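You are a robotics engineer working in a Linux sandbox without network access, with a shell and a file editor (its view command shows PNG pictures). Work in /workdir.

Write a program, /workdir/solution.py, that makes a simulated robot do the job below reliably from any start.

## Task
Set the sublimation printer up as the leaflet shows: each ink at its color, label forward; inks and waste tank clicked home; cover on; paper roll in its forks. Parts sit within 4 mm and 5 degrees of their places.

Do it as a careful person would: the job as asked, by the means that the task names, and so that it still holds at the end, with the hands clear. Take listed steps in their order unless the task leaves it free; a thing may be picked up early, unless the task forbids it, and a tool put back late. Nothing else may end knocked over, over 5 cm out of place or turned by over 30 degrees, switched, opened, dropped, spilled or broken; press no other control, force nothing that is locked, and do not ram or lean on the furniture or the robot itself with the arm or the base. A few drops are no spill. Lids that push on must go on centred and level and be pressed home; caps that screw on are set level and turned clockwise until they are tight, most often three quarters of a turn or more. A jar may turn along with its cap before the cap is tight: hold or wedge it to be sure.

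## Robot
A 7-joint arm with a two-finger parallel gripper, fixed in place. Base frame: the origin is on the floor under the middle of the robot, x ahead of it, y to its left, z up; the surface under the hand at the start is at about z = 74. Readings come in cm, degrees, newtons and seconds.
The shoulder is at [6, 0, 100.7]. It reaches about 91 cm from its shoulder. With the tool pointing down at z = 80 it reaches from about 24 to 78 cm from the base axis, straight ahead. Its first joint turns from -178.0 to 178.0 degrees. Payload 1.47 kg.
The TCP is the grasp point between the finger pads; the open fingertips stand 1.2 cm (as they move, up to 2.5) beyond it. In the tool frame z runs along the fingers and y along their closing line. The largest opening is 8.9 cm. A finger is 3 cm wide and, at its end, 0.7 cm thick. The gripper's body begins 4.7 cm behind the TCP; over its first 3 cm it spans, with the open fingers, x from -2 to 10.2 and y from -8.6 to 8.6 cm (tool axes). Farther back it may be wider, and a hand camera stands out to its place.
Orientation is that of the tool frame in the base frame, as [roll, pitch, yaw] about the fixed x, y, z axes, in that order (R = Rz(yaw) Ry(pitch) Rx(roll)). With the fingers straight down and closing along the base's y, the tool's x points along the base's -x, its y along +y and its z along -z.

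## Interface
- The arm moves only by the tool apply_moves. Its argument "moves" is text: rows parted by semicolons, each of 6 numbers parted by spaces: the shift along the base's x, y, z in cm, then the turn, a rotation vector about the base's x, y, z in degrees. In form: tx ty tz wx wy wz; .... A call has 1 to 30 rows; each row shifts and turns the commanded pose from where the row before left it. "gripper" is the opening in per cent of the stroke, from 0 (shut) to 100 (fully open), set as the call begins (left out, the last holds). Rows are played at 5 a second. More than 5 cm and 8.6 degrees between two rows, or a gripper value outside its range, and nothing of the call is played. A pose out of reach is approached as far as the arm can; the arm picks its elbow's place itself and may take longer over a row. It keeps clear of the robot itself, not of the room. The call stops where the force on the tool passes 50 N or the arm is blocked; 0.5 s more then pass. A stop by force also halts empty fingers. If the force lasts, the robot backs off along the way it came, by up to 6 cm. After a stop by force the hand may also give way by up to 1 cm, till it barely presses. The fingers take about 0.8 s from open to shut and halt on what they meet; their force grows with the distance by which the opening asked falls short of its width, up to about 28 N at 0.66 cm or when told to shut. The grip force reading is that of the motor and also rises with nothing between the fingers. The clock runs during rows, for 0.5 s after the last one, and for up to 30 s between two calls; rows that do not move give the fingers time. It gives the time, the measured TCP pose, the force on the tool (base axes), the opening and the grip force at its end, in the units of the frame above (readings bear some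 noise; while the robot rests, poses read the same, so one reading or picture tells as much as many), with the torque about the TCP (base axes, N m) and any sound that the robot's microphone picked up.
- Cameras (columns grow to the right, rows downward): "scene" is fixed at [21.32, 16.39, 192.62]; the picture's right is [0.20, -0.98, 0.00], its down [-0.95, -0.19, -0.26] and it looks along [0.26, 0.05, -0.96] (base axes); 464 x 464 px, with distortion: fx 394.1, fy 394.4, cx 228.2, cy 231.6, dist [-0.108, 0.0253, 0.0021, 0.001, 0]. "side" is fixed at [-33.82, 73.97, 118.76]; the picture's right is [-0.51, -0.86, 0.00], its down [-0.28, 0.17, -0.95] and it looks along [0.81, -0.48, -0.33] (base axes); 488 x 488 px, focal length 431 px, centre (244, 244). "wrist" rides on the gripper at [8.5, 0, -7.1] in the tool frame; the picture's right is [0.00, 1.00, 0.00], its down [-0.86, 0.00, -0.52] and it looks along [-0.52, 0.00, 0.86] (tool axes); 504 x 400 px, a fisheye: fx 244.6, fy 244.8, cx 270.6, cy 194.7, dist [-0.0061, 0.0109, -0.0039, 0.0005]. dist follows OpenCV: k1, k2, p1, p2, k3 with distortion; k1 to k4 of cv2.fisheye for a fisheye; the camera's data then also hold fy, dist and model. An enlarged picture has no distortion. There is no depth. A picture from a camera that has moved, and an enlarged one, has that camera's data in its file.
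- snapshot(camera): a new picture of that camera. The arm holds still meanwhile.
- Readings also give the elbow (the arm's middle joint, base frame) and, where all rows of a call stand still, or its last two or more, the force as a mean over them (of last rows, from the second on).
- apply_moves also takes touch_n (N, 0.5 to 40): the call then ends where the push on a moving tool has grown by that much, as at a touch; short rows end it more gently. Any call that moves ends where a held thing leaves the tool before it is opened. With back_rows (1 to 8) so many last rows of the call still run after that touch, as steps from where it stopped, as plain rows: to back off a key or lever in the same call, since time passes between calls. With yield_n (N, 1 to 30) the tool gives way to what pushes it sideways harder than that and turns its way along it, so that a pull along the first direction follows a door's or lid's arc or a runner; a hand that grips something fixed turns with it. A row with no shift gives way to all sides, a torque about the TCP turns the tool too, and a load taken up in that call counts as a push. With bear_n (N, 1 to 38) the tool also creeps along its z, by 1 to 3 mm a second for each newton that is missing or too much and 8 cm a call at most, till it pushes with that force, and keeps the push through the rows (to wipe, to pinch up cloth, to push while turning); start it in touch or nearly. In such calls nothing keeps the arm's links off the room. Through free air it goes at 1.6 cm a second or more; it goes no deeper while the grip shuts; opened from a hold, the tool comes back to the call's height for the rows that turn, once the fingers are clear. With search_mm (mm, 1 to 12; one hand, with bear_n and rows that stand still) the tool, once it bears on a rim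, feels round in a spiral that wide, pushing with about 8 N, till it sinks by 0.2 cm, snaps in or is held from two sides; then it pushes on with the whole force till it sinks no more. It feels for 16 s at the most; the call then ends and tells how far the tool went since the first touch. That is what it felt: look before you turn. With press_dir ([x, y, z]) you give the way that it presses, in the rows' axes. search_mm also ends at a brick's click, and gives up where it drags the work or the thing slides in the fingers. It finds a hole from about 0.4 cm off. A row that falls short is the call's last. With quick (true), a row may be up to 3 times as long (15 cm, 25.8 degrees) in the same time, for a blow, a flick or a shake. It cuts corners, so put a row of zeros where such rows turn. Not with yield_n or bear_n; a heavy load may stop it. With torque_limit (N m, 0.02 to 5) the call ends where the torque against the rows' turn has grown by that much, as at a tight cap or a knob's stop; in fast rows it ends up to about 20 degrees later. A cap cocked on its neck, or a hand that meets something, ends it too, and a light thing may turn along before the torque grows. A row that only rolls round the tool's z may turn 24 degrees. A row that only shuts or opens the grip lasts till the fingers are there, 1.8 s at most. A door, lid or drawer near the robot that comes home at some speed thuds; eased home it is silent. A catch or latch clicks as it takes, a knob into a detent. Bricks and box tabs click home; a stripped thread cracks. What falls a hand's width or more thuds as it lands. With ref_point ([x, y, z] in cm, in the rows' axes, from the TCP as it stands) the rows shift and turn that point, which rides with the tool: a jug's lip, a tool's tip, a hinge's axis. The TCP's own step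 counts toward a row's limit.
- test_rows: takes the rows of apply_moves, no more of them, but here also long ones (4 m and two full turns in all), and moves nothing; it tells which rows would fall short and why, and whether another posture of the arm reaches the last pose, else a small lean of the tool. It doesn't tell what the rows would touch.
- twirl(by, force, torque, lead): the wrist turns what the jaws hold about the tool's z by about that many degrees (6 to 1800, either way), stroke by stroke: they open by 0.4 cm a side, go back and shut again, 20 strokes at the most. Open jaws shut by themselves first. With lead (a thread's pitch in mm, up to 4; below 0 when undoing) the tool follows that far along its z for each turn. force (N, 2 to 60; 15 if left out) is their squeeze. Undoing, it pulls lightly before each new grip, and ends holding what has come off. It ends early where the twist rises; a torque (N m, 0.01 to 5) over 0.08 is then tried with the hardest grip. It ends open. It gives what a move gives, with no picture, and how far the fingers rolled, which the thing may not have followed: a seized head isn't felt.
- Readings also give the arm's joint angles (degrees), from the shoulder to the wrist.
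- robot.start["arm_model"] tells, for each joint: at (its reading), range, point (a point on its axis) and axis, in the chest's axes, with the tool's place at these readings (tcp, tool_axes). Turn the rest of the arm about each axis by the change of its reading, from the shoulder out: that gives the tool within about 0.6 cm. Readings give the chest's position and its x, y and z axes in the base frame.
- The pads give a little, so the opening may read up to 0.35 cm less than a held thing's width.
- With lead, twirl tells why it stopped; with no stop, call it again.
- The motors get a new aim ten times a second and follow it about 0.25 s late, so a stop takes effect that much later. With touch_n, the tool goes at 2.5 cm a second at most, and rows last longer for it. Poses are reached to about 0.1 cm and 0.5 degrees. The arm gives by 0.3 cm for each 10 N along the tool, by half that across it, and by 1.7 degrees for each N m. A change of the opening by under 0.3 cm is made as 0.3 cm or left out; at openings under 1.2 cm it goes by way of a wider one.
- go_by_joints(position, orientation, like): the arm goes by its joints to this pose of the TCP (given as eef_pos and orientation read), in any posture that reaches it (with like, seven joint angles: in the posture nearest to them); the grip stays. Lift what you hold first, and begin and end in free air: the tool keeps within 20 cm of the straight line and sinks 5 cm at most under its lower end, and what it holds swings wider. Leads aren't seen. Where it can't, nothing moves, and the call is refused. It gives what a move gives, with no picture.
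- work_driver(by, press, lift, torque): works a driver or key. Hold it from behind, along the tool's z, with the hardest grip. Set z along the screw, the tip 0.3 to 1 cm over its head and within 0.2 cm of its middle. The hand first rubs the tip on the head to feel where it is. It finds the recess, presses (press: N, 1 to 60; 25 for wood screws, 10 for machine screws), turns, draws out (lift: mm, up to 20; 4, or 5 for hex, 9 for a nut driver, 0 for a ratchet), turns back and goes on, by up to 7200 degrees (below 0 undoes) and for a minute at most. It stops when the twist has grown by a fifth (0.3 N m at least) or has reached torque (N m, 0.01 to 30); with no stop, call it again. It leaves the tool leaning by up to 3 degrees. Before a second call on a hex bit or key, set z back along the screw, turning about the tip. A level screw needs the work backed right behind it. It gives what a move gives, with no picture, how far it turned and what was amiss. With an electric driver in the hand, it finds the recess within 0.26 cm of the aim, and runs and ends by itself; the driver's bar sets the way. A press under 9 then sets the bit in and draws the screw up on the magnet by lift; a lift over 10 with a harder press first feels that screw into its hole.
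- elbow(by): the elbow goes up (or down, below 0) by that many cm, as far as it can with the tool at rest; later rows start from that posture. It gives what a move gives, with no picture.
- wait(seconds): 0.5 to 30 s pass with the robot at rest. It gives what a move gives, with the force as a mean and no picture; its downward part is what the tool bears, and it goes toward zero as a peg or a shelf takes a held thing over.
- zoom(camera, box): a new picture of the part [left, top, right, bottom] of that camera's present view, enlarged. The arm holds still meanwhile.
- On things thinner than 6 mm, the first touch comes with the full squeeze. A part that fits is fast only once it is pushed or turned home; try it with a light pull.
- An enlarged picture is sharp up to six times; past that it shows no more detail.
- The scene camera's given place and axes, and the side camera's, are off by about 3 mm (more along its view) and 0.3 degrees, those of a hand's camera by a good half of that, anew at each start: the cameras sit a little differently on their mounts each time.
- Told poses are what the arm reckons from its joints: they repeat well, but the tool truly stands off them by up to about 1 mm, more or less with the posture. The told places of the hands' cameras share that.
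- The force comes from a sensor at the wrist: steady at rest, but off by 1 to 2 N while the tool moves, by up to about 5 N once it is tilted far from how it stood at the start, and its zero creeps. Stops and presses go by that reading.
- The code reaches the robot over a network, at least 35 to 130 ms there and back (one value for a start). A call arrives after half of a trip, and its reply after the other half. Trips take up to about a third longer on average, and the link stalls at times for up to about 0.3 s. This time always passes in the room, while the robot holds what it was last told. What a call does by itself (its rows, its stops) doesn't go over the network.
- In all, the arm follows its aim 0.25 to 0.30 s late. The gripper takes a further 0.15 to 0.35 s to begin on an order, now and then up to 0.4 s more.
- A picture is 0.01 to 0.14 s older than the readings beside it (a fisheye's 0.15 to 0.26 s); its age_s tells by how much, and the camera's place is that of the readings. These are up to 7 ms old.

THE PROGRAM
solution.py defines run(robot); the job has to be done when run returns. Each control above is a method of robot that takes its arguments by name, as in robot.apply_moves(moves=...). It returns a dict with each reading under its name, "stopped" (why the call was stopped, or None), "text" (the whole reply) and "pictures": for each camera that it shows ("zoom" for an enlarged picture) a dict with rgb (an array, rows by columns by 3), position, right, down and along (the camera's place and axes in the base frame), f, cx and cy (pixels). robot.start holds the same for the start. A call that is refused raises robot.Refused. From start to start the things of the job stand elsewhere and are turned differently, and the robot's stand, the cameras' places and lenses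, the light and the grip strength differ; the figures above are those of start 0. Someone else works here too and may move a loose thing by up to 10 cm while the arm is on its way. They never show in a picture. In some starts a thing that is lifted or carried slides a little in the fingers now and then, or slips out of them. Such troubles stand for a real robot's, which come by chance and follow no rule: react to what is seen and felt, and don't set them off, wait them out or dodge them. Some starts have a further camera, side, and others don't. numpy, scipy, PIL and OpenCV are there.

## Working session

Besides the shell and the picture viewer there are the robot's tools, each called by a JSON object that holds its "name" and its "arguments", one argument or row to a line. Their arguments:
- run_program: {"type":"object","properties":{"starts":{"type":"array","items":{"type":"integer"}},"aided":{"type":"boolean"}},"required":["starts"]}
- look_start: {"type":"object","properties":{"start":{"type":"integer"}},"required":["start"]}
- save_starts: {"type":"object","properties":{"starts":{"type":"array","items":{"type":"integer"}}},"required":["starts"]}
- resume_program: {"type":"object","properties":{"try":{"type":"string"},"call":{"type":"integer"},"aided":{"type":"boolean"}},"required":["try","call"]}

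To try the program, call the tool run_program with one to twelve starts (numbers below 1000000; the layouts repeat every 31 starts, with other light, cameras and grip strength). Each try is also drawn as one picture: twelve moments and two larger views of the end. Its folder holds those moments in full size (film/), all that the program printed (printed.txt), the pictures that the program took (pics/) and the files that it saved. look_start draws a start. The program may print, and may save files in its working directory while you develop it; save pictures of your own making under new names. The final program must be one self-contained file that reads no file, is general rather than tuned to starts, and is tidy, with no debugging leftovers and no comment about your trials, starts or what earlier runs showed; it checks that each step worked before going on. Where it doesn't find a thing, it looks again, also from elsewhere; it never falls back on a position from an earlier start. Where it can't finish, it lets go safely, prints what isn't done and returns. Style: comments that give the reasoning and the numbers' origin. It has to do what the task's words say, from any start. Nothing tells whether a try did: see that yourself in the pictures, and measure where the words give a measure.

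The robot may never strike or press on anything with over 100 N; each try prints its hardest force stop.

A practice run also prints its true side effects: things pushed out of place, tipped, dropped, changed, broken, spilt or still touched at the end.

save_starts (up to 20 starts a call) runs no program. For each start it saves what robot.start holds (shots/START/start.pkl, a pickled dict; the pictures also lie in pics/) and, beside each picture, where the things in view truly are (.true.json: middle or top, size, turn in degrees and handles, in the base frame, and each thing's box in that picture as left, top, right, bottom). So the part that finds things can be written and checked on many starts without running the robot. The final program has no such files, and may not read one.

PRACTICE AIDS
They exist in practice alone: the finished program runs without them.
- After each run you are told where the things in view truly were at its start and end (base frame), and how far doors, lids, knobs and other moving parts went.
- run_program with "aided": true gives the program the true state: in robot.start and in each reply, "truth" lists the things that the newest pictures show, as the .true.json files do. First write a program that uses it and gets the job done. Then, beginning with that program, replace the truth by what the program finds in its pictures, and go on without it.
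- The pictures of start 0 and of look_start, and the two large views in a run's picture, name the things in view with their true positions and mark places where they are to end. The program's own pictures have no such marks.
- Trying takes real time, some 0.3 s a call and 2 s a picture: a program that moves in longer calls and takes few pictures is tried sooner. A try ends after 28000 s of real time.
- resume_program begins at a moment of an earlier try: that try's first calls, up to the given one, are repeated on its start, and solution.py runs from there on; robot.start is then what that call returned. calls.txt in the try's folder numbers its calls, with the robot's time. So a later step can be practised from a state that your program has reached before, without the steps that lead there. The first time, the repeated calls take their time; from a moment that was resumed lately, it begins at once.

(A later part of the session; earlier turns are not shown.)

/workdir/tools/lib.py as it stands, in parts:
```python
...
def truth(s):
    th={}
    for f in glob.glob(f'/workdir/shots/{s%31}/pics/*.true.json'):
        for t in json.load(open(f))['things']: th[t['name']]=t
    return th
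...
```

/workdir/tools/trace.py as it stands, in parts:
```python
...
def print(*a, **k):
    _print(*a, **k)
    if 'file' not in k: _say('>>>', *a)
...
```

```bash
cd /workdir && cat src/60_robot.py src/40_vision.py
```

```text
# ----------------------------------------------------------------------------
# Moving the robot and taking pictures.
# ----------------------------------------------------------------------------


class Trouble(Exception):
    """A step didn't work; the part is looked for again and the step repeated."""


class NoWay(Trouble):
    """A move wasn't begun."""


class Unsure(Trouble):
    """A look showed too little, but nothing is amiss."""


STILL = "0 0 0 0 0 0"
TOUCH = 6.0  # N; well over the 1 to 2 N by which the force reading is off in motion
DRAWN_IN = (-24, 0, 105, 0, 100)  # joints 2 to 6: the hand hangs 33 cm from the shoulder, 44 over the bench

# Ways round an obstacle, the shortest first: by how much the hand rises, and comes towards the shoulder.
DETOURS = ((0, 0), (4, 0), (8, 0), (13, 0), (8, 8), (13, -4), (19, 0), (16, 12), (26, 10), (26, 22))

# The robot's own stand: its plate, the arm's foot and the pole of the overhead camera.
STAND = [Box((-17, 17), (-16, 22), (0, 74.5)), Box((-1, 13), (-7, 7), (74, 96)), Box((-15, -7), (13, 21), (74, 220))]


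class Driver:
    """The robot's controls, with paths checked against a list of obstacles."""

    def __init__(self, robot):
        self.robot, self.reading = robot, robot.start
        self.arm = Arm(robot.start)
        self.cameras = robot.start["pictures"]
        self.mount = inverse(self.tool) @ camera_pose(self.cameras["wrist"])
        self.mount_error = np.eye(4)  # in the tool's frame
        self.scene_error = np.eye(4)  # in the base frame
        self.load = None  # points on what is held, in the tool's frame

    @property
    def tool(self):
        return tool_pose(self.reading)

    @property
    def joints(self):
        return np.array(self.reading["joint angles"], float)

    @property
    def opening(self):
        return max(self.reading["width"], 0.0)

    @property
    def force(self):
        return np.array(self.reading["wrist_force"], float)

    def heard_click(self):
        return any(word in str(self.reading.get("heard")) for word in ("snap", "click"))

    def call(self, control, **arguments):
        """Run a control that moves. Gives whether it ended as it was told to; any other stop is trouble."""
        try:
            self.reading = getattr(self.robot, control)(**arguments)
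        except self.robot.Refused as refusal:
            raise NoWay(f"refused: {refusal}") from None
        stopped = self.reading["stopped"]
        touched = "touch_n" in arguments and "force on the tool changed" in str(stopped)
        if stopped and not touched and "search_mm" not in arguments:
            raise Trouble(stopped)
        return bool(stopped)

    def rows(self, change, step=4.0, settle=0, **options):
        """Change the commanded pose along a straight line, by up to step cm a row."""
        count = int(np.clip(np.ceil(max(length(change[:3]) / step, length(change[3:]) / 7)), 1, 30 - settle))
        row = " ".join(f"{value:.4f}" for value in change / count)
        return self.call("apply_moves", moves=";".join([row] * count + [STILL] * settle), **options)

    def glide(self, goal, **options):
        return self.rows(difference(self.tool, goal), **options)

    def settle_at(self, goal):
        """Go straight to a pose and take out what is left of the arm's lag."""
        if self.glide(goal, settle=2, touch_n=TOUCH):
            raise Trouble("the hand met something")
        rest = difference(self.tool, goal)
        if length(rest[:3]) > 0.05 or length(rest[3:]) > 0.3:
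            self.rows(0.8 * rest, settle=2)

    def feel_in(self):
        """Bear down lightly and feel round in a spiral till the held thing sinks; gives how far it sank."""
        height = self.tool[2, 3]
        self.call("apply_moves", moves=";".join([STILL] * 3), bear_n=8, search_mm=6, press_dir=[0, 0, -1])
        return height - self.tool[2, 3]

    def set_opening(self, width):
        self.call("apply_moves", moves=STILL, gripper=float(np.clip(100 * width / FULL_OPENING, 0, 100)))

    def clearance(self, q, obstacles, opening, load, with_hand=True):
        """The smallest gap, for each posture, of arm, hand and load to the obstacles and to the robot."""
        if not len(q):
            return np.zeros(0)
        tools, points, _ = self.arm.forward(q)
        links = self.arm.links(points)
        least = np.minimum(gaps(links, Arm.LINK_RADII, obstacles + STAND[2:]),
                           gaps(links[:, 4:], Arm.LINK_RADII[4:], STAND[:2]))
        centres, radii = hand_balls(opening)
        sets = [(apply(tools, centres), radii, 3)] + ([] if load is None else [(apply(tools, load), 0.0, 6)])
        for moved, sizes, count in sets:
            others = np.concatenate([points[:, 1:2], links[:, :count]], axis=1)  # links that it could fold onto
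            apart = length(moved[:, ::3, None] - others[:, None]).min(axis=1) - np.r_[9, Arm.LINK_RADII[:count]]
            least = np.minimum(least, np.minimum(apart.min(axis=1), gaps(moved, sizes, STAND + obstacles * with_hand)))
        return least

    def route(self, goal, obstacles):
        """Postures from here to a goal posture: the lowest clear path along the straight line, or None.

        Low, slow and straight: should a load slip, it falls a short way and stays on the bench.
        """
        start = self.joints
        count = np.abs(goal - start).max() / 50
        if self.load is not None:  # short legs are slow ones
            count = max(1.4 * count, length((self.arm.forward(goal)[0][0] - self.tool)[:2, 3]) / 6)
        t = np.linspace(0, 1, int(np.ceil(count)) + 1)[:, None]
        plain = start + t * (goal - start)
        tools = self.arm.forward(plain)[0]
        tools[:, :3, 3] = tools[0, :3, 3] + t * (tools[-1, :3, 3] - tools[0, :3, 3])
        inward = unit((self.arm.shoulder - tools[:, :3, 3]) * [1, 1, 0])
        needed = min(2.0, self.clearance(np.array([start, goal]), obstacles, self.opening, self.load).min() - 0.2)

        def detours():
            """The postures on the way, for ever higher paths."""
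            if self.load is not None:  # climb as late as can be
                for climb, rise in itertools.product(range(len(t) - 1, 1, -1), (0, 3)):
                    low = tools.copy()
                    low[:climb, 2, 3], low[climb:, 2, 3] = tools[0, 2, 3], tools[-1, 2, 3] + rise
                    yield self.arm.reach(low, plain, 12, False)[0][1:None if rise else -1]
            for rise, pull in DETOURS:
                raised = tools.copy()
                raised[:, :3, 3] += rise * Z + pull * inward
                via = self.arm.reach(raised, plain, 12, False)[0]
                yield via if rise else via[1:-1]
            for share in (0, 0.3, 0.6, 1):  # the last resort is to go by the joints alone, with the arm drawn in
                via = plain.copy()
                via[:, 1:4] += share * (DRAWN_IN[:3] - via[:, 1:4])
                yield via if share else via[1:-1]

        best, widest = None, 0.5 * abs(needed)  # if none has all the room that is wanted, half of it will do
        for via in detours():
            path = np.vstack([start, via, goal])
            steps = np.abs(np.diff(path, axis=0)).max(axis=1)
            between = np.vstack([np.linspace(a, b, int(s / 3) + 2) for a, b, s in zip(path, path[1:], steps)])
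            room = self.clearance(between, obstacles, self.opening, self.load).min() if steps.max() < 85 else -99
            if room >= needed:
                return path[1:]
            if room > widest:
                best, widest = path[1:], room
        return best

    def travel(self, goal, obstacles):
        """Go to a posture through free air."""
        if np.abs(goal - self.joints).max() < 1:
            return
        path = self.route(goal, obstacles)
        if path is None:
            raise NoWay("no clear path")
        for q, tool in zip(path, self.arm.forward(path)[0]):
            angles = Rotation.from_matrix(tool[:3, :3]).as_euler("xyz", degrees=True)
            self.call("go_by_joints", position=tool[:3, 3].tolist(), orientation=angles.tolist(), like=q.tolist())

    def travel_to_any(self, goals, obstacles):
        """Go to the first of some postures to which there is a way; gives its index."""
        for index, goal in enumerate(goals[:10]):
            try:
                self.travel(goal, obstacles)
                return index
            except NoWay:
                continue
        raise NoWay("the arm finds no way there")

    def effort(self, q, since=None):
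        """The cost of a posture, with that of getting there."""
        return self.arm.strain(q) + np.abs(q - (self.joints if since is None else since)).sum(axis=-1) / 900

    def go_to_any(self, tools, costs, obstacles):
        """Go to the cheapest of some tool poses that can be reached with room to spare; gives its index."""
        index, q = self.arm.postures(tools)
        order = np.argsort(np.asarray(costs)[index] + self.effort(q))[:150]
        order = order[self.clearance(q[order], obstacles, self.opening, self.load) > 2.0]
        return index[order[self.travel_to_any(q[order], obstacles)]]

    def arm_boxes(self):
        """Boxes round the arm and the hand as they stand, for what they hide from the overhead camera."""
        tools, points, _ = self.arm.forward(self.joints)
        balls = zip(self.arm.links(points)[0], 0.85 * Arm.LINK_RADII)
        hand = [box.at(tools[0], 0.3) for box in hand_boxes(self.opening)]
        flange = Box((-4, 4), (-4, 4), (-28, -15), tools[0])
        return [Box(*[(-r, r)] * 3, shift(centre)) for centre, r in balls] + hand + [flange]

    def zoom(self, camera, points=None):
        """An enlarged picture that takes in the points, or else the whole view."""
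        given = self.cameras[camera]
        size = np.array(given["rgb"].shape[1::-1], float)
        low, high = np.zeros(2), size
        if points is not None:
            wrist = camera == "wrist"
            eye = self.tool @ self.mount if wrist else self.scene_error @ camera_pose(given)
            local = apply(inverse(eye), points)
            off = np.arctan2(length(local[:, :2]), local[:, 2])
            # The hand's lens is a fisheye; beyond 55 degrees its enlarged picture is too coarse to use.
            radius = np.minimum(off, 0.96) if wrist else np.tan(np.minimum(off, 1.2))
            pixels = unit(local[:, :2]) * radius[:, None] * given["f"] + [given["cx"], given["cy"]]
            middle = (pixels.min(axis=0) + pixels.max(axis=0)) / 2
            half = np.clip(np.ptp(pixels, axis=0).max() / 2 + 3, size.max() / 12, size.min() / 2)
            middle = np.clip(middle, half, size - half)
            low, high = middle - half, middle + half
        if camera == "wrist":
            self.call("wait", seconds=0.5)  # its picture lags the arm by a quarter of a second
        picture = self.robot.zoom(camera=camera, box=[float(v) for v in (*low, *high)])["pictures"]["zoom"]
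        if camera != "wrist":
            return View(picture, self.scene_error @ camera_pose(picture), self.arm_boxes())
        tool = self.tool
        view = View(picture, tool @ self.mount_error @ inverse(tool) @ camera_pose(picture),
                    [box.at(tool, 0.15) for box in hand_boxes(self.opening)])
        view.tool = tool
        return view


# ----------------------------------------------------------------------------
# Pictures, and fitting shapes to them.
# ----------------------------------------------------------------------------


def camera_pose(picture):
    axes = np.c_[picture["right"], picture["down"], picture["along"]]
    return pose(Rotation.from_matrix(axes).as_matrix(), picture["position"])


def lookup(image, pixels):
    """The image's values at pixel positions (..., 2), interpolated; a pixel's middle is at .5."""
    flat = pixels.reshape(-1, 2).astype(np.float32) - 0.5
    count = len(flat)
    flat = np.resize(flat, (count // 1024 + 1, 1024, 2))  # remap takes no very long rows
    values = cv2.remap(image, flat, None, cv2.INTER_LINEAR, borderMode=cv2.BORDER_REPLICATE)
    return values.reshape(-1, *image.shape[2:])[:count].reshape(pixels.shape[:-1] + image.shape[2:])


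class View:
    """An enlarged (so undistorted) picture, its camera's pose, and the boxes known to block the sight."""

    # Hue and least saturation of each colour. Wood is yellowish too, but duller and redder.
    HUES = {"yellow": (50, 0.5), "wood": (30, 0.2), "green": (135, 0.2), "cyan": (197, 0.35), "magenta": (333, 0.3)}

    def __init__(self, picture, camera, blinds=()):
        self.camera, self.eye, self.blinds = camera, camera[:3, 3], list(blinds)
        self.focal, self.centre = picture["f"], np.array([picture["cx"], picture["cy"]])
        rgb = cv2.GaussianBlur(np.asarray(picture["rgb"], np.float32), (0, 0), 0.8)
        self.size = np.array(rgb.shape[1::-1])
        # Most of any view is grey bench and grey printer, which gives the camera's colour cast.
        tint = (rgb / (rgb.mean(axis=2, keepdims=True) + 1))[::4, ::4].reshape(-1, 3)
        grey = np.ptp(tint, axis=1)
        self.rgb = rgb / np.median(tint[grey <= np.percentile(grey, 50)], axis=0).clip(0.5)
        # In logarithms an edge has the same step in light and in shade.
        self.log = np.log(self.rgb + 20)
        self.vivid = np.ptp(self.rgb, axis=2) / (self.rgb.max(axis=2) + 10)
        self.gaudy = np.ptp(self.rgb, axis=2) / np.median(self.rgb)  # low where a dark face only mirrors a colour
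        self.cache = {}

    def behind(self, boxes):
        """The same view with more blinds."""
        view = copy.copy(self)
        view.blinds = self.blinds + [box for box in boxes if box.distance(self.eye) > 0]
        return view

    def pixels(self, local):
        """Pixel positions of points given in the camera's frame."""
        return self.centre + self.focal * local[..., :2] / np.maximum(local[..., 2:], 0.1)

    def sees(self, points, margin=4):
        """Which points (base frame) are in the picture and not behind a known blind."""
        local = apply(inverse(self.camera), points)
        pixels = self.pixels(local)
        free = (local[..., 2] > 2) & (pixels > margin).all(axis=-1) & (pixels < self.size - margin).all(axis=-1)
        for box in self.blinds:
            if free.any():
                free[free] = ~box.hides(self.eye, points[free])
        return free

    def values(self, image, points):
        return lookup(image, self.pixels(apply(inverse(self.camera), points)))

    def mark(self, colour):
        """A map that is higher by about 1 where the colour shows than on the greys around it."""
        if colour not in self.cache:
            if colour == "black":
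                image = -self.log.max(axis=2) / 0.28
            elif colour == "white":
                image = self.log.min(axis=2) / 0.45
            else:
                hue = cv2.cvtColor(self.rgb.astype(np.float32), cv2.COLOR_RGB2HSV)[..., 0]
                wanted, least = self.HUES[colour]
                off = np.abs((hue - wanted + 180) % 360 - 180)
                image = np.clip((self.vivid - least) / 0.15, 0, 1) * np.clip((22 - off) / 10, 0, 1)
            self.cache[colour] = image.astype(np.float32)
        return self.cache[colour]

    def edge_maps(self, slack):
        """For 8 directions, how surely (0 to 255) an edge runs that way within slack pixels."""
        if "edges" not in self.cache:
            dx, dy = (cv2.Sobel(self.log, cv2.CV_32F, *order, scale=0.125) for order in ((1, 0), (0, 1)))
            xx, yy, xy = (cv2.GaussianBlur(m.mean(axis=2), (0, 0), 1.0) for m in (dx * dx, dy * dy, dx * dy))
            strength = np.hypot(xx - yy, 2 * xy) ** 0.5
            grain = np.median(strength) + 3e-4
            sure = 1 - np.exp(-np.maximum(strength / grain - 1.6, 0) / 3)
            across = np.arctan2(2 * xy, xx - yy) / 2
            self.cache["edges"] = [np.uint8(255 * sure * np.sin(across - k * np.pi / 8) ** 16) for k in range(8)]
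        if slack not in self.cache:
            disc = cv2.getStructuringElement(cv2.MORPH_ELLIPSE, (2 * slack + 1,) * 2)
            self.cache[slack] = np.stack([cv2.GaussianBlur(cv2.dilate(m, disc), (0, 0), 0.3 + slack / 2)
                                          for m in self.cache["edges"]], axis=2)
        return self.cache[slack]

    def rate_colour(self, look, poses, careful=False):
        """For each pose, how much more (0 to 1) the colour shows on the thing's patch than off it."""
        local = inverse(self.camera) @ poses
        levels = []
        for rows in (look.marked, look.plain):
            points = apply(local, rows[:, :3])
            facing = -((rows[:, 3:] @ local[:, :3, :3].transpose(0, 2, 1)) * unit(points)).sum(axis=2)
            weight = np.where(rows[:, 3:].any(axis=1), np.maximum(facing - 0.15, 0), 0.5)
            if careful:
                weight = weight * self.sees(apply(poses[len(poses) // 2], rows[:, :3]))
            levels.append((lookup(self.mark(look.colour), self.pixels(points)), weight))
        (marked, on), (plain, off) = levels

        def mean(values, weight):
            return (values * weight).sum(axis=1, keepdims=True) / (weight.sum(axis=1, keepdims=True) + 1e-6)

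        # The patch must stand out all over and to all sides; the rim of some larger dark thing does only half.
        return np.minimum(mean(np.clip(marked - mean(plain, off), 0, 1), on),
                          mean(np.clip(mean(marked, on) - plain, 0, 1), off))[:, 0]

    def rate_edges(self, shape, poses, slack):
        """For each pose, how well (0 to 1) the shape's edges are met within slack cm; and which points are in sight.

        The poses must lie close together: the middle one decides which edges show.
        """
        middle = poses[len(poses) // 2]
        eye = apply(inverse(middle), self.eye)
        points, along = shape.seen_from(eye)
        free = self.sees(apply(middle, points))
        if free.sum() < 8:
            return np.zeros(len(poses)), np.zeros(1, bool)
        points, along = points[free], along[free]
        local = inverse(self.camera) @ poses
        pixels = self.pixels(apply(local, points))
        way = self.pixels(apply(local, points + 0.01 * along)) - pixels
        way = np.round(np.arctan2(way[..., 1], way[..., 0]) * 8 / np.pi).astype(int) % 8
        maps = self.edge_maps(int(np.clip(round(slack * self.focal / length(eye)), 1, 10)))
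        column, row = np.clip(pixels, 0, self.size - 1).astype(int).transpose(2, 0, 1)
        return maps[row, column, way].mean(axis=1) / 255, free

    def trace(self, shape, local, reach):
        """Find the edges near those of a shape posed in the camera's frame, within reach cm.

        Gives the shape's points, the pixels where their edges lie, the edges' normals and
        weights that turn a miss in pixels into one in standard deviations.
        """
        points, along = shape.seen_from(inverse(local)[:3, 3])
        free = self.sees(apply(self.camera @ local, points), margin=6)
        points, along = points[free], along[free]
        if not len(points):
            return points, np.zeros((0, 2)), np.zeros((0, 2)), np.zeros(0)
        seen = apply(local, points)
        pixels = self.pixels(seen)
        way = unit(self.pixels(apply(local, points + 0.01 * along)) - pixels)
        normal = way[:, ::-1] * [-1, 1]
        scale = self.focal / seen[:, 2]
        span = np.maximum(reach * scale, 1.5)
        steps = np.arange(-np.ceil(min(span.max() * 1.5, 30)) - 2, np.ceil(min(span.max() * 1.5, 30)) + 2.1, 0.5)
        strip = (pixels[:, None, None] + steps[:, None, None] * normal[:, None, None]
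                 + np.arange(-3, 4, 1.5)[:, None] * way[:, None, None])
        profile = lookup(self.log, strip).mean(axis=2)
        slope = length(profile[:, 4:] - profile[:, :-4])
        steps = steps[3:-3]
        before, top, after = slope[:, :-2], slope[:, 1:-1], slope[:, 2:]
        # A step of 6 % over two pixels is a clear edge; grain alone gives under 2 %.
        merit = (top >= before) * (top > after) * np.sqrt(top) * (1 - np.exp(-(top / 0.05) ** 2))
        merit = merit * np.exp(-(steps / span[:, None]) ** 2)
        rows, best = np.arange(len(points)), merit.argmax(axis=1)
        before, top, after = before[rows, best], top[rows, best], after[rows, best]
        offset = steps[best] + 0.25 * np.clip((before - after) / np.minimum(before - 2 * top + after, -1e-9), -1, 1)
        clear = (merit[rows, best] > 0) * (1 - np.exp(-(top / 0.05) ** 2))
        return points, pixels + offset[:, None] * normal, normal, clear / np.hypot(0.4, 0.025 * scale)


def fit(shape, views, place, spread, reaches=(0.3, 0.2, 0.12, 0.08)):
    """Adjust some unknowns till the shape's edges lie on those in the views.

    place(v, view) gives the shape's pose in that view's camera frame for the unknowns v, which
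    are expected to be zero give or take spread. Returns v and the share of edge points that match.
    """
    v, share = np.zeros(len(spread)), 0.0
    for reach in reaches:
        traces = [view.trace(shape, place(v, view), reach) for view in views]
        if sum(len(trace[0]) for trace in traces) < 10:
            return v, 0.0

        def misses(u):
            return np.concatenate([((view.pixels(apply(place(u, view), points)) - found) * normal).sum(axis=1) * weight
                                   for view, (points, found, normal, weight) in zip(views, traces)])

        miss = misses(v)
        jac = np.stack([(misses(v + 1e-3 * e) - miss) / 1e-3 for e in np.eye(len(v))], axis=1)
        prior, step = 1 / np.square(spread), np.zeros(len(v))
        for _ in range(6):
            # Neighbours on one edge err alike, so five points count as one; outliers count little.
            weight = 0.2 / (1 + ((miss + jac @ step) / (reach / 0.06)) ** 2) ** 2
            gram = jac.T @ (weight[:, None] * jac) + np.diag(prior)
            step = -np.linalg.solve(gram, jac.T @ (weight * miss) + prior * v)
        v = v + step
        clear = np.concatenate([trace[3] > 0.3 * trace[3].max(initial=0) for trace in traces])
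        share = float(np.mean(clear & (np.abs(miss + jac @ step) < 2.0)))
    return v, share


def refit(shape, views, guess, spread, pivot=None, **options):
    """Fit a shape's pose; the spread is that of shifts along and turns about the pivot frame's axes."""
    pivot = shift(guess[:3, 3]) if pivot is None else pivot
    rest = inverse(pivot) @ guess
    v, share = fit(shape, views, lambda u, view: inverse(view.camera) @ pivot @ nudge(u) @ rest, spread, **options)
    return pivot @ nudge(v) @ rest, share


def best_match(view, shape, look, batches, adjust, slack=0.25, tries=4):
    """The best of many guessed poses, fitted: (score, pose). Each batch holds like poses.

    adjust(guess) fits a guess and gives the pose and the share of its edge points that match.
    """
    rated = []
    for poses in batches:
        edges, in_sight = view.rate_edges(shape, poses, slack)
        scores = (edges + 0.6 * view.rate_colour(look, poses, True)) * min(1.0, 0.5 + in_sight.mean())
        rated.append((scores.max(), poses[scores.argmax()]))
    best = (0.0, None)
    for _, guess in sorted(rated, key=lambda pair: -pair[0])[:tries]:
        found, share = adjust(guess)
        best = max(best, (match_score(view, shape, look, found, share), found), key=lambda pair: pair[0])
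    return best


def match_score(view, shape, look, found, share):
    """0 to 1: edges, colour and blank faces must all agree, and a glimpse counts less than a full sight."""
    edges, in_sight = view.rate_edges(shape, found[None], 0.08)
    colours = view.rate_colour(look, found[None], True)[0]
    points, normals = np.split(shape.blank, 2, axis=1)
    points = apply(found, points[(normals * unit(apply(inverse(found), view.eye) - points)).sum(axis=1) > 0.4])
    for aside in np.vstack([view.camera[:3, :2].T, -view.camera[:3, :2].T]):  # well clear of whatever stands near
        points = points[view.sees(points + 0.6 * aside)]
    blemished = (view.values(view.gaudy, points) > 0.4) | (view.values(view.edge_maps(1), points).max(axis=1) > 140)
    return ((edges[0] + share) / 2 * min(1.0, 0.2 + 1.3 * colours) * min(1.0, 0.45 + 0.8 * in_sight.mean())
            * max(0.0, 1 - 1.5 * blemished.sum() / (len(blemished) + 4)))


def guesses(view, kind, look, rests, places, count=24):
    """Batches of likely poses of a thing that rests on one of the places, going by colour."""
    scale = view.focal / max(length(view.eye - places.mean(axis=0)), 1.0)
    image = view.mark(look.colour)
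    blur = min(0.25 * look.size * scale, 12.0)
    blobs = cv2.GaussianBlur(image, (0, 0), blur) - cv2.GaussianBlur(image, (0, 0), 5 * blur)
    found = []
    for number, rest in enumerate(rests):
        mark = apply(rest, look.middle)
        seeds = places + [0, 0, mark[2]]
        strength = view.values(blobs, seeds + 0.6 * Z)
        order = np.argsort(-strength)[:min(9000, int((strength > 0.12).sum()))]
        seeds = seeds[order][view.sees(seeds[order] + 0.6 * Z)][:3000]
        if not len(seeds):
            continue
        for yaw in np.arange(0, kind.period(rest), kind.yaw_step):
            poses = np.tile(turn(Z, yaw) @ shift(-mark) @ rest, (len(seeds), 1, 1))
            poses[:, :3, 3] += seeds
            scores = view.rate_colour(look, poses)
            for _ in range(5):  # the best few places for this yaw
                k = scores.argmax()
                if scores[k] < 0.25:
                    break
                found.append((scores[k], number, yaw, seeds[k], poses[k]))
                scores[length(seeds - seeds[k]) < 2.5] = 0
    kept = []
    for entry in sorted(found, key=lambda entry: -entry[0]):
        alike = [k for k in kept if k[1] == entry[1] and length(k[3] - entry[3]) < 3]
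        if len(kept) < count * len(rests) and sum(abs(k[2] - entry[2]) < 45 for k in alike) < 3:
            kept.append(entry)
    steps = grid(*[np.arange(-0.8, 0.81, 0.4)] * 2, [0])
    return [np.array([shift(step) @ entry[4] for step in steps]) for entry in kept]
```

```bash
cd /workdir && ls runs/029_start1 && grep -v -E "joints off|NOT confirmed cradle|printer v" runs/029_start1/log.txt | awk -F'[][]' '$2>=100 && $2<=420' | cut -c1-170 | head -120
```

```text
calls.txt
film
film.png
log.txt
pics
printed.txt
solution.py
views.pkl
[116]   match black ink v20 level 0.45 [-21.92  16.55   1.07   0.07  -1.    -0.  ]
[116]   match black ink v20 loose 0.45 [-21.99  16.53   0.97   0.07  -1.     0.01]
[116]   match black ink v20 level 0.41 [-21.39   9.54   1.1   -0.07   1.     0.  ]
[116]   match black ink v20 loose 0.41 [-21.42   9.54   1.11  -0.08   1.    -0.  ]
[116]   label True x up
[116] TAKE black ink
[116] PLAN black ink 124 cost 5.0 w 7.0 lean 0/0 drop 0.0 [ 3.03  7.75 11.8  -0.87 -0.5   0.  ] [43. 33.  6. 82. -4. 65. 90.] [ 26.  26.  -1.  94.   1.  60. 130.]
[134]   match black ink v21 level 0.91 [-22.01  16.53   1.04   0.08  -1.    -0.  ]
[134]   match black ink v21 loose 0.90 [-22.01  16.52   1.     0.07  -1.     0.  ]
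[144]     apply_moves z 77.61 F [ 0.  -0.1  0.1] w 8.62  stopped in row 4: the force on the tool 
[144] >>> black ink: the hand met something on its way down
[144] RECOVER 
[146] SURVEY
[153]   match waste tank v25 level 0.71 [ 16.39 -17.38  -0.    -0.03  -0.03 136.66]
[153]   match waste tank v25 loose 0.72 [ 16.39 -17.38   0.01   0.02  -0.   136.65]
[153]   match paper roll v27 loose 0.89 [ 32.88  -7.09   3.25   0.25   0.42 116.46]
[153]   match cradle v27 level 0.64 [ 32.57  -7.12   0.03  -0.08   0.02 117.63]
[153]   match cyan ink v23 level 0.82 [-31.65 -19.46   1.09   0.78   0.62  -0.  ]
[153]   match cyan ink v23 loose 0.83 [-31.65 -19.45   1.05   0.78   0.62  -0.03]
[153]   match magenta ink v23 level 0.82 [-23.67   2.08   1.1   -0.85  -0.52  -0.  ]
[153]   match magenta ink v23 loose 0.81 [-23.68   2.16   0.88  -0.86  -0.52  -0.03]
[153]   match yellow ink v25 level 0.85 [-12.61 -17.26   1.09  -0.99  -0.14  -0.  ]
[153]   match yellow ink v25 loose 0.86 [-12.6  -17.2    0.74  -0.99  -0.13  -0.03]
[153]   match cover v24 level 0.90 [ -30.84   10.94   -0.03   -0.24    0.13 -177.31]
[153]   match cover v24 loose 0.90 [ -30.89   11.18   -0.57   -0.21    0.14 -177.19]
[153]   match black ink v24 level 0.85 [-21.85  16.55   1.04   0.07  -1.    -0.  ]
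[153]   match black ink v24 loose 0.85 [-21.85  16.45   1.26   0.06  -1.    -0.  ]
[153]   survey black ink [-22.01  16.53   1.04   0.08  -1.    -0.  ]
[153]   survey cyan ink [-31.65 -19.46   1.09   0.79   0.62   0.  ]
[153]   survey magenta ink [-23.71   2.09   1.1   -0.85  -0.53  -0.  ]
[153]   survey yellow ink [-12.61 -17.26   1.1   -0.99  -0.14  -0.  ]
[153]   survey cover [ -30.76   10.93   -0.01   -0.15    0.08 -177.61]
[153]   survey waste tank [ 16.39 -17.38  -0.    -0.04  -0.04 136.87]
[153]   survey paper roll [ 32.67  -7.25   3.7   -0.07   0.02 116.72]
[153]   survey cradle [ 32.68  -7.25   0.03  -0.07   0.02 116.72]
[153] ADVANCE black ink
[163]   match black ink v29 level 0.91 [-22.01  16.51   1.05   0.07  -1.    -0.  ]
[163]   match black ink v29 loose 0.93 [-22.01  16.52   1.02   0.08  -1.     0.02]
[163] TAKE black ink
[163] PLAN black ink 122 cost 4.9 w 7.0 lean 0/0 drop 0.0 [ 3.03  7.75 11.8  -0.87 -0.5   0.  ] [42. 33.  6. 82. -4. 65. 90.] [ 23.  26.   3.  94.  -1.  60. 131.]
[181]   match black ink v30 level 0.93 [-22.    16.52   1.07   0.07  -1.     0.  ]
[181]   match black ink v30 loose 0.92 [-22.    16.52   1.05   0.07  -1.     0.01]
[189]     apply_moves z 77.63 F [-0.7 -1.2  1.4] w 8.62  stopped in row 4: the force on the tool 
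[189] >>> black ink: the hand met something on its way down
[189] RECOVER 
[192] SURVEY
[196]   match waste tank v34 level 0.69 [ 16.39 -17.37  -0.    -0.04  -0.05 136.86]
[196]   match waste tank v34 loose 0.71 [ 16.42 -17.35  -0.12   0.04  -0.23 136.81]
[196]   match paper roll v36 loose 0.89 [ 32.9   -7.08   3.22   0.18   0.51 116.38]
[196]   match cradle v36 level 0.67 [ 32.58  -7.13   0.03  -0.08   0.02 117.6 ]
[196]   match cyan ink v32 level 0.84 [-31.64 -19.47   1.09   0.78   0.62  -0.  ]
[196]   match cyan ink v32 loose 0.85 [-31.66 -19.43   0.99   0.78   0.62  -0.03]
[196]   match magenta ink v32 level 0.81 [-23.67   2.09   1.1   -0.85  -0.52  -0.  ]
[196]   match magenta ink v32 loose 0.82 [-23.67   2.12   1.04  -0.86  -0.51  -0.04]
[196]   match yellow ink v34 level 0.85 [-12.61 -17.26   1.09  -0.99  -0.14  -0.  ]
[196]   match yellow ink v34 loose 0.86 [-12.6  -17.2    0.72  -0.99  -0.14  -0.02]
[196]   match cover v33 level 0.88 [ -30.84   10.94   -0.03   -0.24    0.11 -177.23]
[196]   match cover v33 loose 0.90 [ -30.87   11.15   -0.5    -0.23    0.32 -177.25]
[196]   match black ink v33 level 0.85 [-21.86  16.52   1.08   0.07  -1.     0.  ]
[196]   match black ink v33 loose 0.86 [-21.81  16.4    1.36   0.06  -1.    -0.  ]
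[196]   survey black ink [-22.    16.52   1.07   0.07  -1.     0.  ]
[196]   survey cyan ink [-31.65 -19.46   1.09   0.79   0.62   0.  ]
[196]   survey magenta ink [-23.71   2.09   1.1   -0.85  -0.53  -0.  ]
[196]   survey yellow ink [-12.61 -17.26   1.1   -0.99  -0.14  -0.  ]
[196]   survey cover [ -30.76   10.93   -0.01   -0.15    0.08 -177.61]
[196]   survey waste tank [ 16.39 -17.38  -0.    -0.04  -0.04 136.87]
[196]   survey paper roll [ 32.67  -7.25   3.7   -0.07   0.02 116.72]
[196]   survey cradle [ 32.68  -7.25   0.03  -0.07   0.02 116.72]
[196] ADVANCE cyan ink
[209]   match cyan ink v38 level 0.96 [-31.8  -19.48   1.03   0.78   0.62  -0.  ]
[209]   match cyan ink v38 loose 0.95 [-31.77 -19.51   0.96   0.78   0.62   0.01]
[209]   label True x up
[209] TAKE cyan ink
[209] PLAN cyan ink 320 cost 6.0 w 5.0 lean 15/15 drop 0.0 [ 6.53 -6.25 11.8  -0.87  0.5   0.  ] [ 53.  -9.   1. 149.  18.  49.  48.] [ 21.  12.   2. 114. -18.  58. -71.]
[230]   match cyan ink v39 level 0.87 [-31.75 -19.53   0.94   0.79   0.62  -0.  ]
[230]   match cyan ink v39 loose 0.88 [-31.74 -19.54   0.92   0.79   0.62  -0.  ]
[243] SET_DOWN 
[253]     carried (-29, -17, 15) (-24, -15, 16) (-18, -13, 16) (-13, -11, 17) (-7, -9, 18) (-2, -7, 19) (3, -5, 20) (3, -5, 16)
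[254]   in hand v40 [ 0.06 -0.01  0.25 -0.06 -2.43  0.07] w 4.99
[255]     carried (4, -5, 17)
[259]     apply_moves z 88.17 F [-0.4  0.6  0.6] w 4.99  stopped in row 9: the force on the tool 
[262] ADVANCE cyan ink
[267]   match cyan ink v41 level 0.85 [ 6.51 -6.23 11.8  -0.87  0.5  -0.  ]
[267]   match cyan ink v41 loose 0.94 [ 6.49 -6.23 11.99 -0.87  0.5  -0.03]
[267] TAKE cyan ink
[267] PLAN cyan ink 19 cost 2.9 w 5.0 lean 45/45 drop 1.9 home [ 38.  19.  -1. 102. -41.  82. 127.] [  9.  16.   4. 109.  36.  85.  45.]
[282]   match cyan ink v42 level 0.86 [ 6.48 -6.17 11.85 -0.87  0.5  -0.  ]
[282]   match cyan ink v42 loose 0.90 [ 6.48 -6.2  12.01 -0.86  0.5  -0.03]
[294] SET_DOWN 
[299]     carried (-2, -4, 19) (-5, -5, 22) (-9, -5, 22) (-9, -5, 19)
[300]   in hand v43 [-0.81 -0.02  1.23 -0.1   0.78  0.17] w 4.99
[302]     carried (-7, -5, 20)
[308]     apply_moves z 89.51 F [-0.3 -0.2  0.7] w 4.99  stopped in row 14: the force on the tool
[311] ADVANCE cyan ink
[316]   match cyan ink v44 loose 0.97 [-11.09  -4.89   9.71   1.06   1.57  -2.1 ]
[316]   label True [-11.09  -4.89   9.71   1.06   1.57  -2.1 ]
[316]   offset cyan ink [-0.17  0.25  2.11] 2.8 deg
[316] PRESS cyan ink
[316]   offset cyan ink [-0.17  0.25  2.11] 2.8 deg
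[324]     apply_moves z 93.31 F [0.  0.4 1.2] w 0.00  stopped in row 6: the force on the tool 
[326]     apply_moves z 93.23 F [-2.5 -0.4 12.6] w 0.00  
[327]     apply_moves z 92.59 F [-1.  -0.7  8.5] w 0.00  
[328]     apply_moves z 92.58 F [-2.6 -0.4 14.8] w 0.00  
[329]     apply_moves z 92.53 F [-3.5 -1.7 20.4] w 0.00  
[330]     apply_moves z 92.49 F [-3.7 -1.7 24.5] w 0.00  
[331]     apply_moves z 92.42 F [-3.9 -1.2 29.3] w 0.00  
[332]     apply_moves z 91.21 F [-0.1  0.6 16. ] w 0.00  
[333]     apply_moves z 90.93 F [-1.2 -0.1 19.1] w 0.00 snap 
[335] ADVANCE magenta ink
[340]   match magenta ink v45 level 0.92 [-23.78   2.01   1.06  -0.85  -0.52  -0.  ]
[340]   match magenta ink v45 loose 0.92 [-23.8    2.03   1.01  -0.85  -0.53   0.  ]
[340]   label True x up
[340] TAKE magenta ink
[340] PLAN magenta ink 20 cost 2.9 w 5.0 lean 45/45 drop 1.9 home [ 72.  16.  -1. 126. -61.  53. 130.] [  6.  16.   4. 101.  34.  92.  47.]
[349]   match magenta ink v46 level 0.90 [-23.84   2.05   0.98  -0.85  -0.52  -0.01]
[349]   match magenta ink v46 loose 0.89 [-23.85   2.06   0.96  -0.85  -0.52  -0.01]
[361] SET_DOWN 
[370]     carried (-28, -1, 18) (-23, -2, 22) (-17, -3, 25) (-12, -4, 28) (-6, -5, 31) (-6, -5, 23)
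[371]   in hand v47 [0. 0. 0. 0. 0. 0.] w 4.99
[379]     apply_moves z 89.48 F [-0.6 -0.1  0.1] w 4.99  stopped in row 14: the force on the tool
```

```bash
cd /workdir && python tools/show.py 029_start1 20 21 29 30; python - <<'E'
exec(open('/workdir/tools/lib.py').read())
th=truth(1)
for k,v in th.items(): print(k,v)
E
head -40 runs/029_start1/log.txt | cut -c1-200; grep -n "" runs/029_start1/calls.txt | sed -n 50,90p | cut -c1-220
```

```text
ink bay cover {'name': 'ink bay cover', 'centre': [40.6, 50.4, 76.9], 'size': [13.0, 6.8, 5.9], 'yaw': 137.0, 'tilt': 0, 'foot_top_z': [74.0, 79.9], 'box': [71, 246, 134, 299]}
transfer paper roll {'name': 'transfer paper roll', 'centre': [72.8, -7.6, 77.7], 'size': [27.6, 5.6, 5.6], 'yaw': 72.0, 'tilt': 0, 'foot_top_z': [74.9, 80.5], 'box': [309, 180, 391, 237]}
waste ink tank {'name': 'waste ink tank', 'centre': [54.0, -3.3, 76.9], 'size': [5.0, 5.6, 5.8], 'yaw': -88.0, 'tilt': 0, 'foot_top_z': [74.0, 79.8], 'box': [313, 259, 339, 290]}
black ink cartridge {'name': 'black ink cartridge', 'centre': [23.1, 41.7, 75.1], 'size': [2.2, 5.0, 7.0], 'yaw': -28.0, 'tilt': 90, 'foot_top_z': [74.0, 76.2], 'box': [91, 333, 130, 370]}
cyan ink cartridge {'name': 'cyan ink cartridge', 'centre': [21.9, 29.0, 75.1], 'size': [2.2, 5.0, 7.0], 'yaw': 173.0, 'tilt': 90, 'foot_top_z': [74.0, 76.2], 'box': [144, 352, 178, 390]}
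magenta ink cartridge {'name': 'magenta ink cartridge', 'centre': [35.9, 39.9, 75.1], 'size': [2.2, 5.0, 7.0], 'yaw': -13.0, 'tilt': 90, 'foot_top_z': [74.0, 76.2], 'box': [120, 284, 153, 319]}
yellow ink cartridge {'name': 'yellow ink cartridge', 'centre': [30.6, 19.6, 75.1], 'size': [2.2, 5.0, 7.0], 'yaw': -37.0, 'tilt': 90, 'foot_top_z': [74.0, 76.2], 'box': [193, 327, 230, 364]}
roll cradle {'name': 'roll cradle', 'centre': [72.8, -7.6, 75.1], 'size': [6.0, 18.0, 2.2], 'yaw': -18.0, 'tilt': 0, 'foot_top_z': [74.0, 76.2], 'box': [318, 202, 368, 236]}
sublimation printer {'name': 'sublimation printer', 'centre': [54.7, 20.7, 81.8], 'size': [36.0, 23.0, 15.6], 'yaw': -45.0, 'tilt': 0, 'foot_top_z': [74.0, 89.6], 'box': [142, 167, 324, 325]}
[0] RECOVER 
[3]   printer v0 0.86 [ 54.41  21.09  73.93  -0.02   0.02 -44.86]
[14]   printer v1 0.92 [ 0.52 -0.09 -0.2  -0.   -0.   -0.17]
[19]   printer v2 0.94 [-0.26  0.29  0.12  0.04  0.01  0.05]
[21]     joints off [ 12.59   1.71  -6.81 109.77  14.6   67.31 114.05] [ 23.7   2.  -18.2 109.4  15.1  67.9 113.6]
[23]   printer v3 0.93 [-0.12 -0.2   0.03 -0.03  0.02  0.07]
[23] printer [ 54.65  20.78  74.02  -0.01   0.07 -45.15] mount [ 0.14 -0.08 -0.25  0.06  0.18  0.23] ['black ink', 'cyan ink', 'magenta ink', 'yellow ink']
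[23] SURVEY
[25]   printer v4 0.80 [-0.34  0.1  -0.18 -0.03  0.05  0.24]
[25]   match waste tank v7 level 0.69 [ 16.4  -17.37  -0.    -0.07   0.02 136.84]
[25]   match waste tank v7 level 0.69 [ 16.39 -17.37  -0.    -0.07   0.01 136.86]
[25]   match waste tank v9 level 0.76 [ 16.39 -17.38  -0.    -0.05  -0.01 136.96]
[25]   match waste tank v9 level 0.76 [ 16.39 -17.38  -0.    -0.04  -0.04 136.87]
[25]   match paper roll v5 level 0.30 [-32.59 -21.37   3.7   -0.03   0.05 179.99]
[25]   match paper roll v6 level 0.27 [ -28.53   -9.34    2.8     0.      0.07 -151.64]
[25]   match paper roll v6 level 0.29 [ -27.63   -9.05    2.8     0.02    0.07 -137.48]
[25]   match paper roll v7 level 0.25 [-22.88 -20.55   3.7   -0.05  -0.04  78.66]
[25]   match paper roll v7 level 0.27 [-22.15 -20.76   3.7   -0.06  -0.03  84.95]
[25]   match paper roll v9 level 0.88 [ 33.12  -6.97   2.82  -0.06  -0.02 116.74]
[25]   match paper roll v10 level 0.89 [ 32.67  -7.25   3.7   -0.07   0.02 116.72]
[25]   match cyan ink v5 level 0.82 [-31.65 -19.46   1.09   0.79   0.62   0.  ]
[25]   match cyan ink v6 level 0.73 [-31.78 -19.26   1.09   0.77   0.63   0.  ]
[25]   match cyan ink v6 level 0.74 [-31.78 -19.27   1.1    0.77   0.63   0.  ]
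[25]   match cyan ink v7 level 0.28 [-32.23 -15.24   1.09   0.91  -0.41   0.  ]
[25]   match cyan ink v7 level 0.33 [-31.84 -14.13   1.1    0.78  -0.63   0.  ]
[25]   match magenta ink v5 level 0.76 [-23.69   2.08   1.1   -0.85  -0.52  -0.  ]
[25]   match magenta ink v5 level 0.76 [-23.69   2.06   1.1   -0.85  -0.52  -0.  ]
[25]   match magenta ink v6 level 0.78 [-23.72   2.05   1.11  -0.85  -0.52  -0.  ]
[25]   match magenta ink v6 level 0.79 [-23.71   2.09   1.1   -0.85  -0.53  -0.  ]
[25]   match yellow ink v5 level 0.83 [-12.6  -17.28   1.1   -0.99  -0.14  -0.  ]
[25]   match yellow ink v7 level 0.84 [-12.61 -17.26   1.1   -0.99  -0.14  -0.  ]
[25]   match cover v6 level 0.89 [ -30.76   10.93   -0.01   -0.15    0.08 -177.61]
[25]   match black ink v5 level 0.83 [-33.65  -6.48   1.1   -0.96  -0.29  -0.  ]
[25]   match black ink v6 level 0.82 [-33.66  -6.46   1.1   -0.95  -0.3   -0.  ]
[25]   survey black ink [-33.65  -6.48   1.1   -0.96  -0.29  -0.  ]
[25]   survey cyan ink [-31.65 -19.46   1.09   0.79   0.62   0.  ]
[25]   survey magenta ink [-23.71   2.09   1.1   -0.85  -0.53  -0.  ]
[25]   survey yellow ink [-12.61 -17.26   1.1   -0.99  -0.14  -0.  ]
[25]   survey cover [ -30.76   10.93   -0.01   -0.15    0.08 -177.61]
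[25]   survey waste tank [ 16.39 -17.38  -0.    -0.04  -0.04 136.87]
50:50 86.3 s apply_moves
51:51 87.4 s wait
52:52 89.0 s apply_moves
53:53 90.1 s wait
54:54 91.7 s apply_moves
55:55 94.1 s go_by_joints
56:56 95.8 s go_by_joints
57:57 95.9 s zoom
58:58 96.3 s zoom
59:59 96.4 s zoom
60:60 96.6 s zoom
61:61 96.7 s zoom
62:62 96.9 s zoom
63:63 97.0 s zoom
64:64 108.1 s apply_moves
65:65 109.5 s go_by_joints
66:66 111.8 s go_by_joints
67:67 113.7 s go_by_joints
68:68 114.7 s go_by_joints
69:69 115.8 s wait
70:70 115.8 s zoom
71:71 131.2 s apply_moves
72:72 132.5 s go_by_joints
73:73 133.3 s apply_moves
74:74 134.4 s wait
75:75 134.5 s zoom
76:76 136.3 s apply_moves
77:77 137.6 s apply_moves
78:78 143.7 s apply_moves
79:79 144.8 s wait
80:80 146.2 s apply_moves
81:81 147.1 s go_by_joints
82:82 149.1 s go_by_joints
83:83 151.5 s go_by_joints
84:84 153.3 s go_by_joints
85:85 153.4 s zoom
86:86 153.8 s zoom
87:87 153.9 s zoom
88:88 154.1 s zoom
89:89 154.2 s zoom
90:90 154.4 s zoom
```

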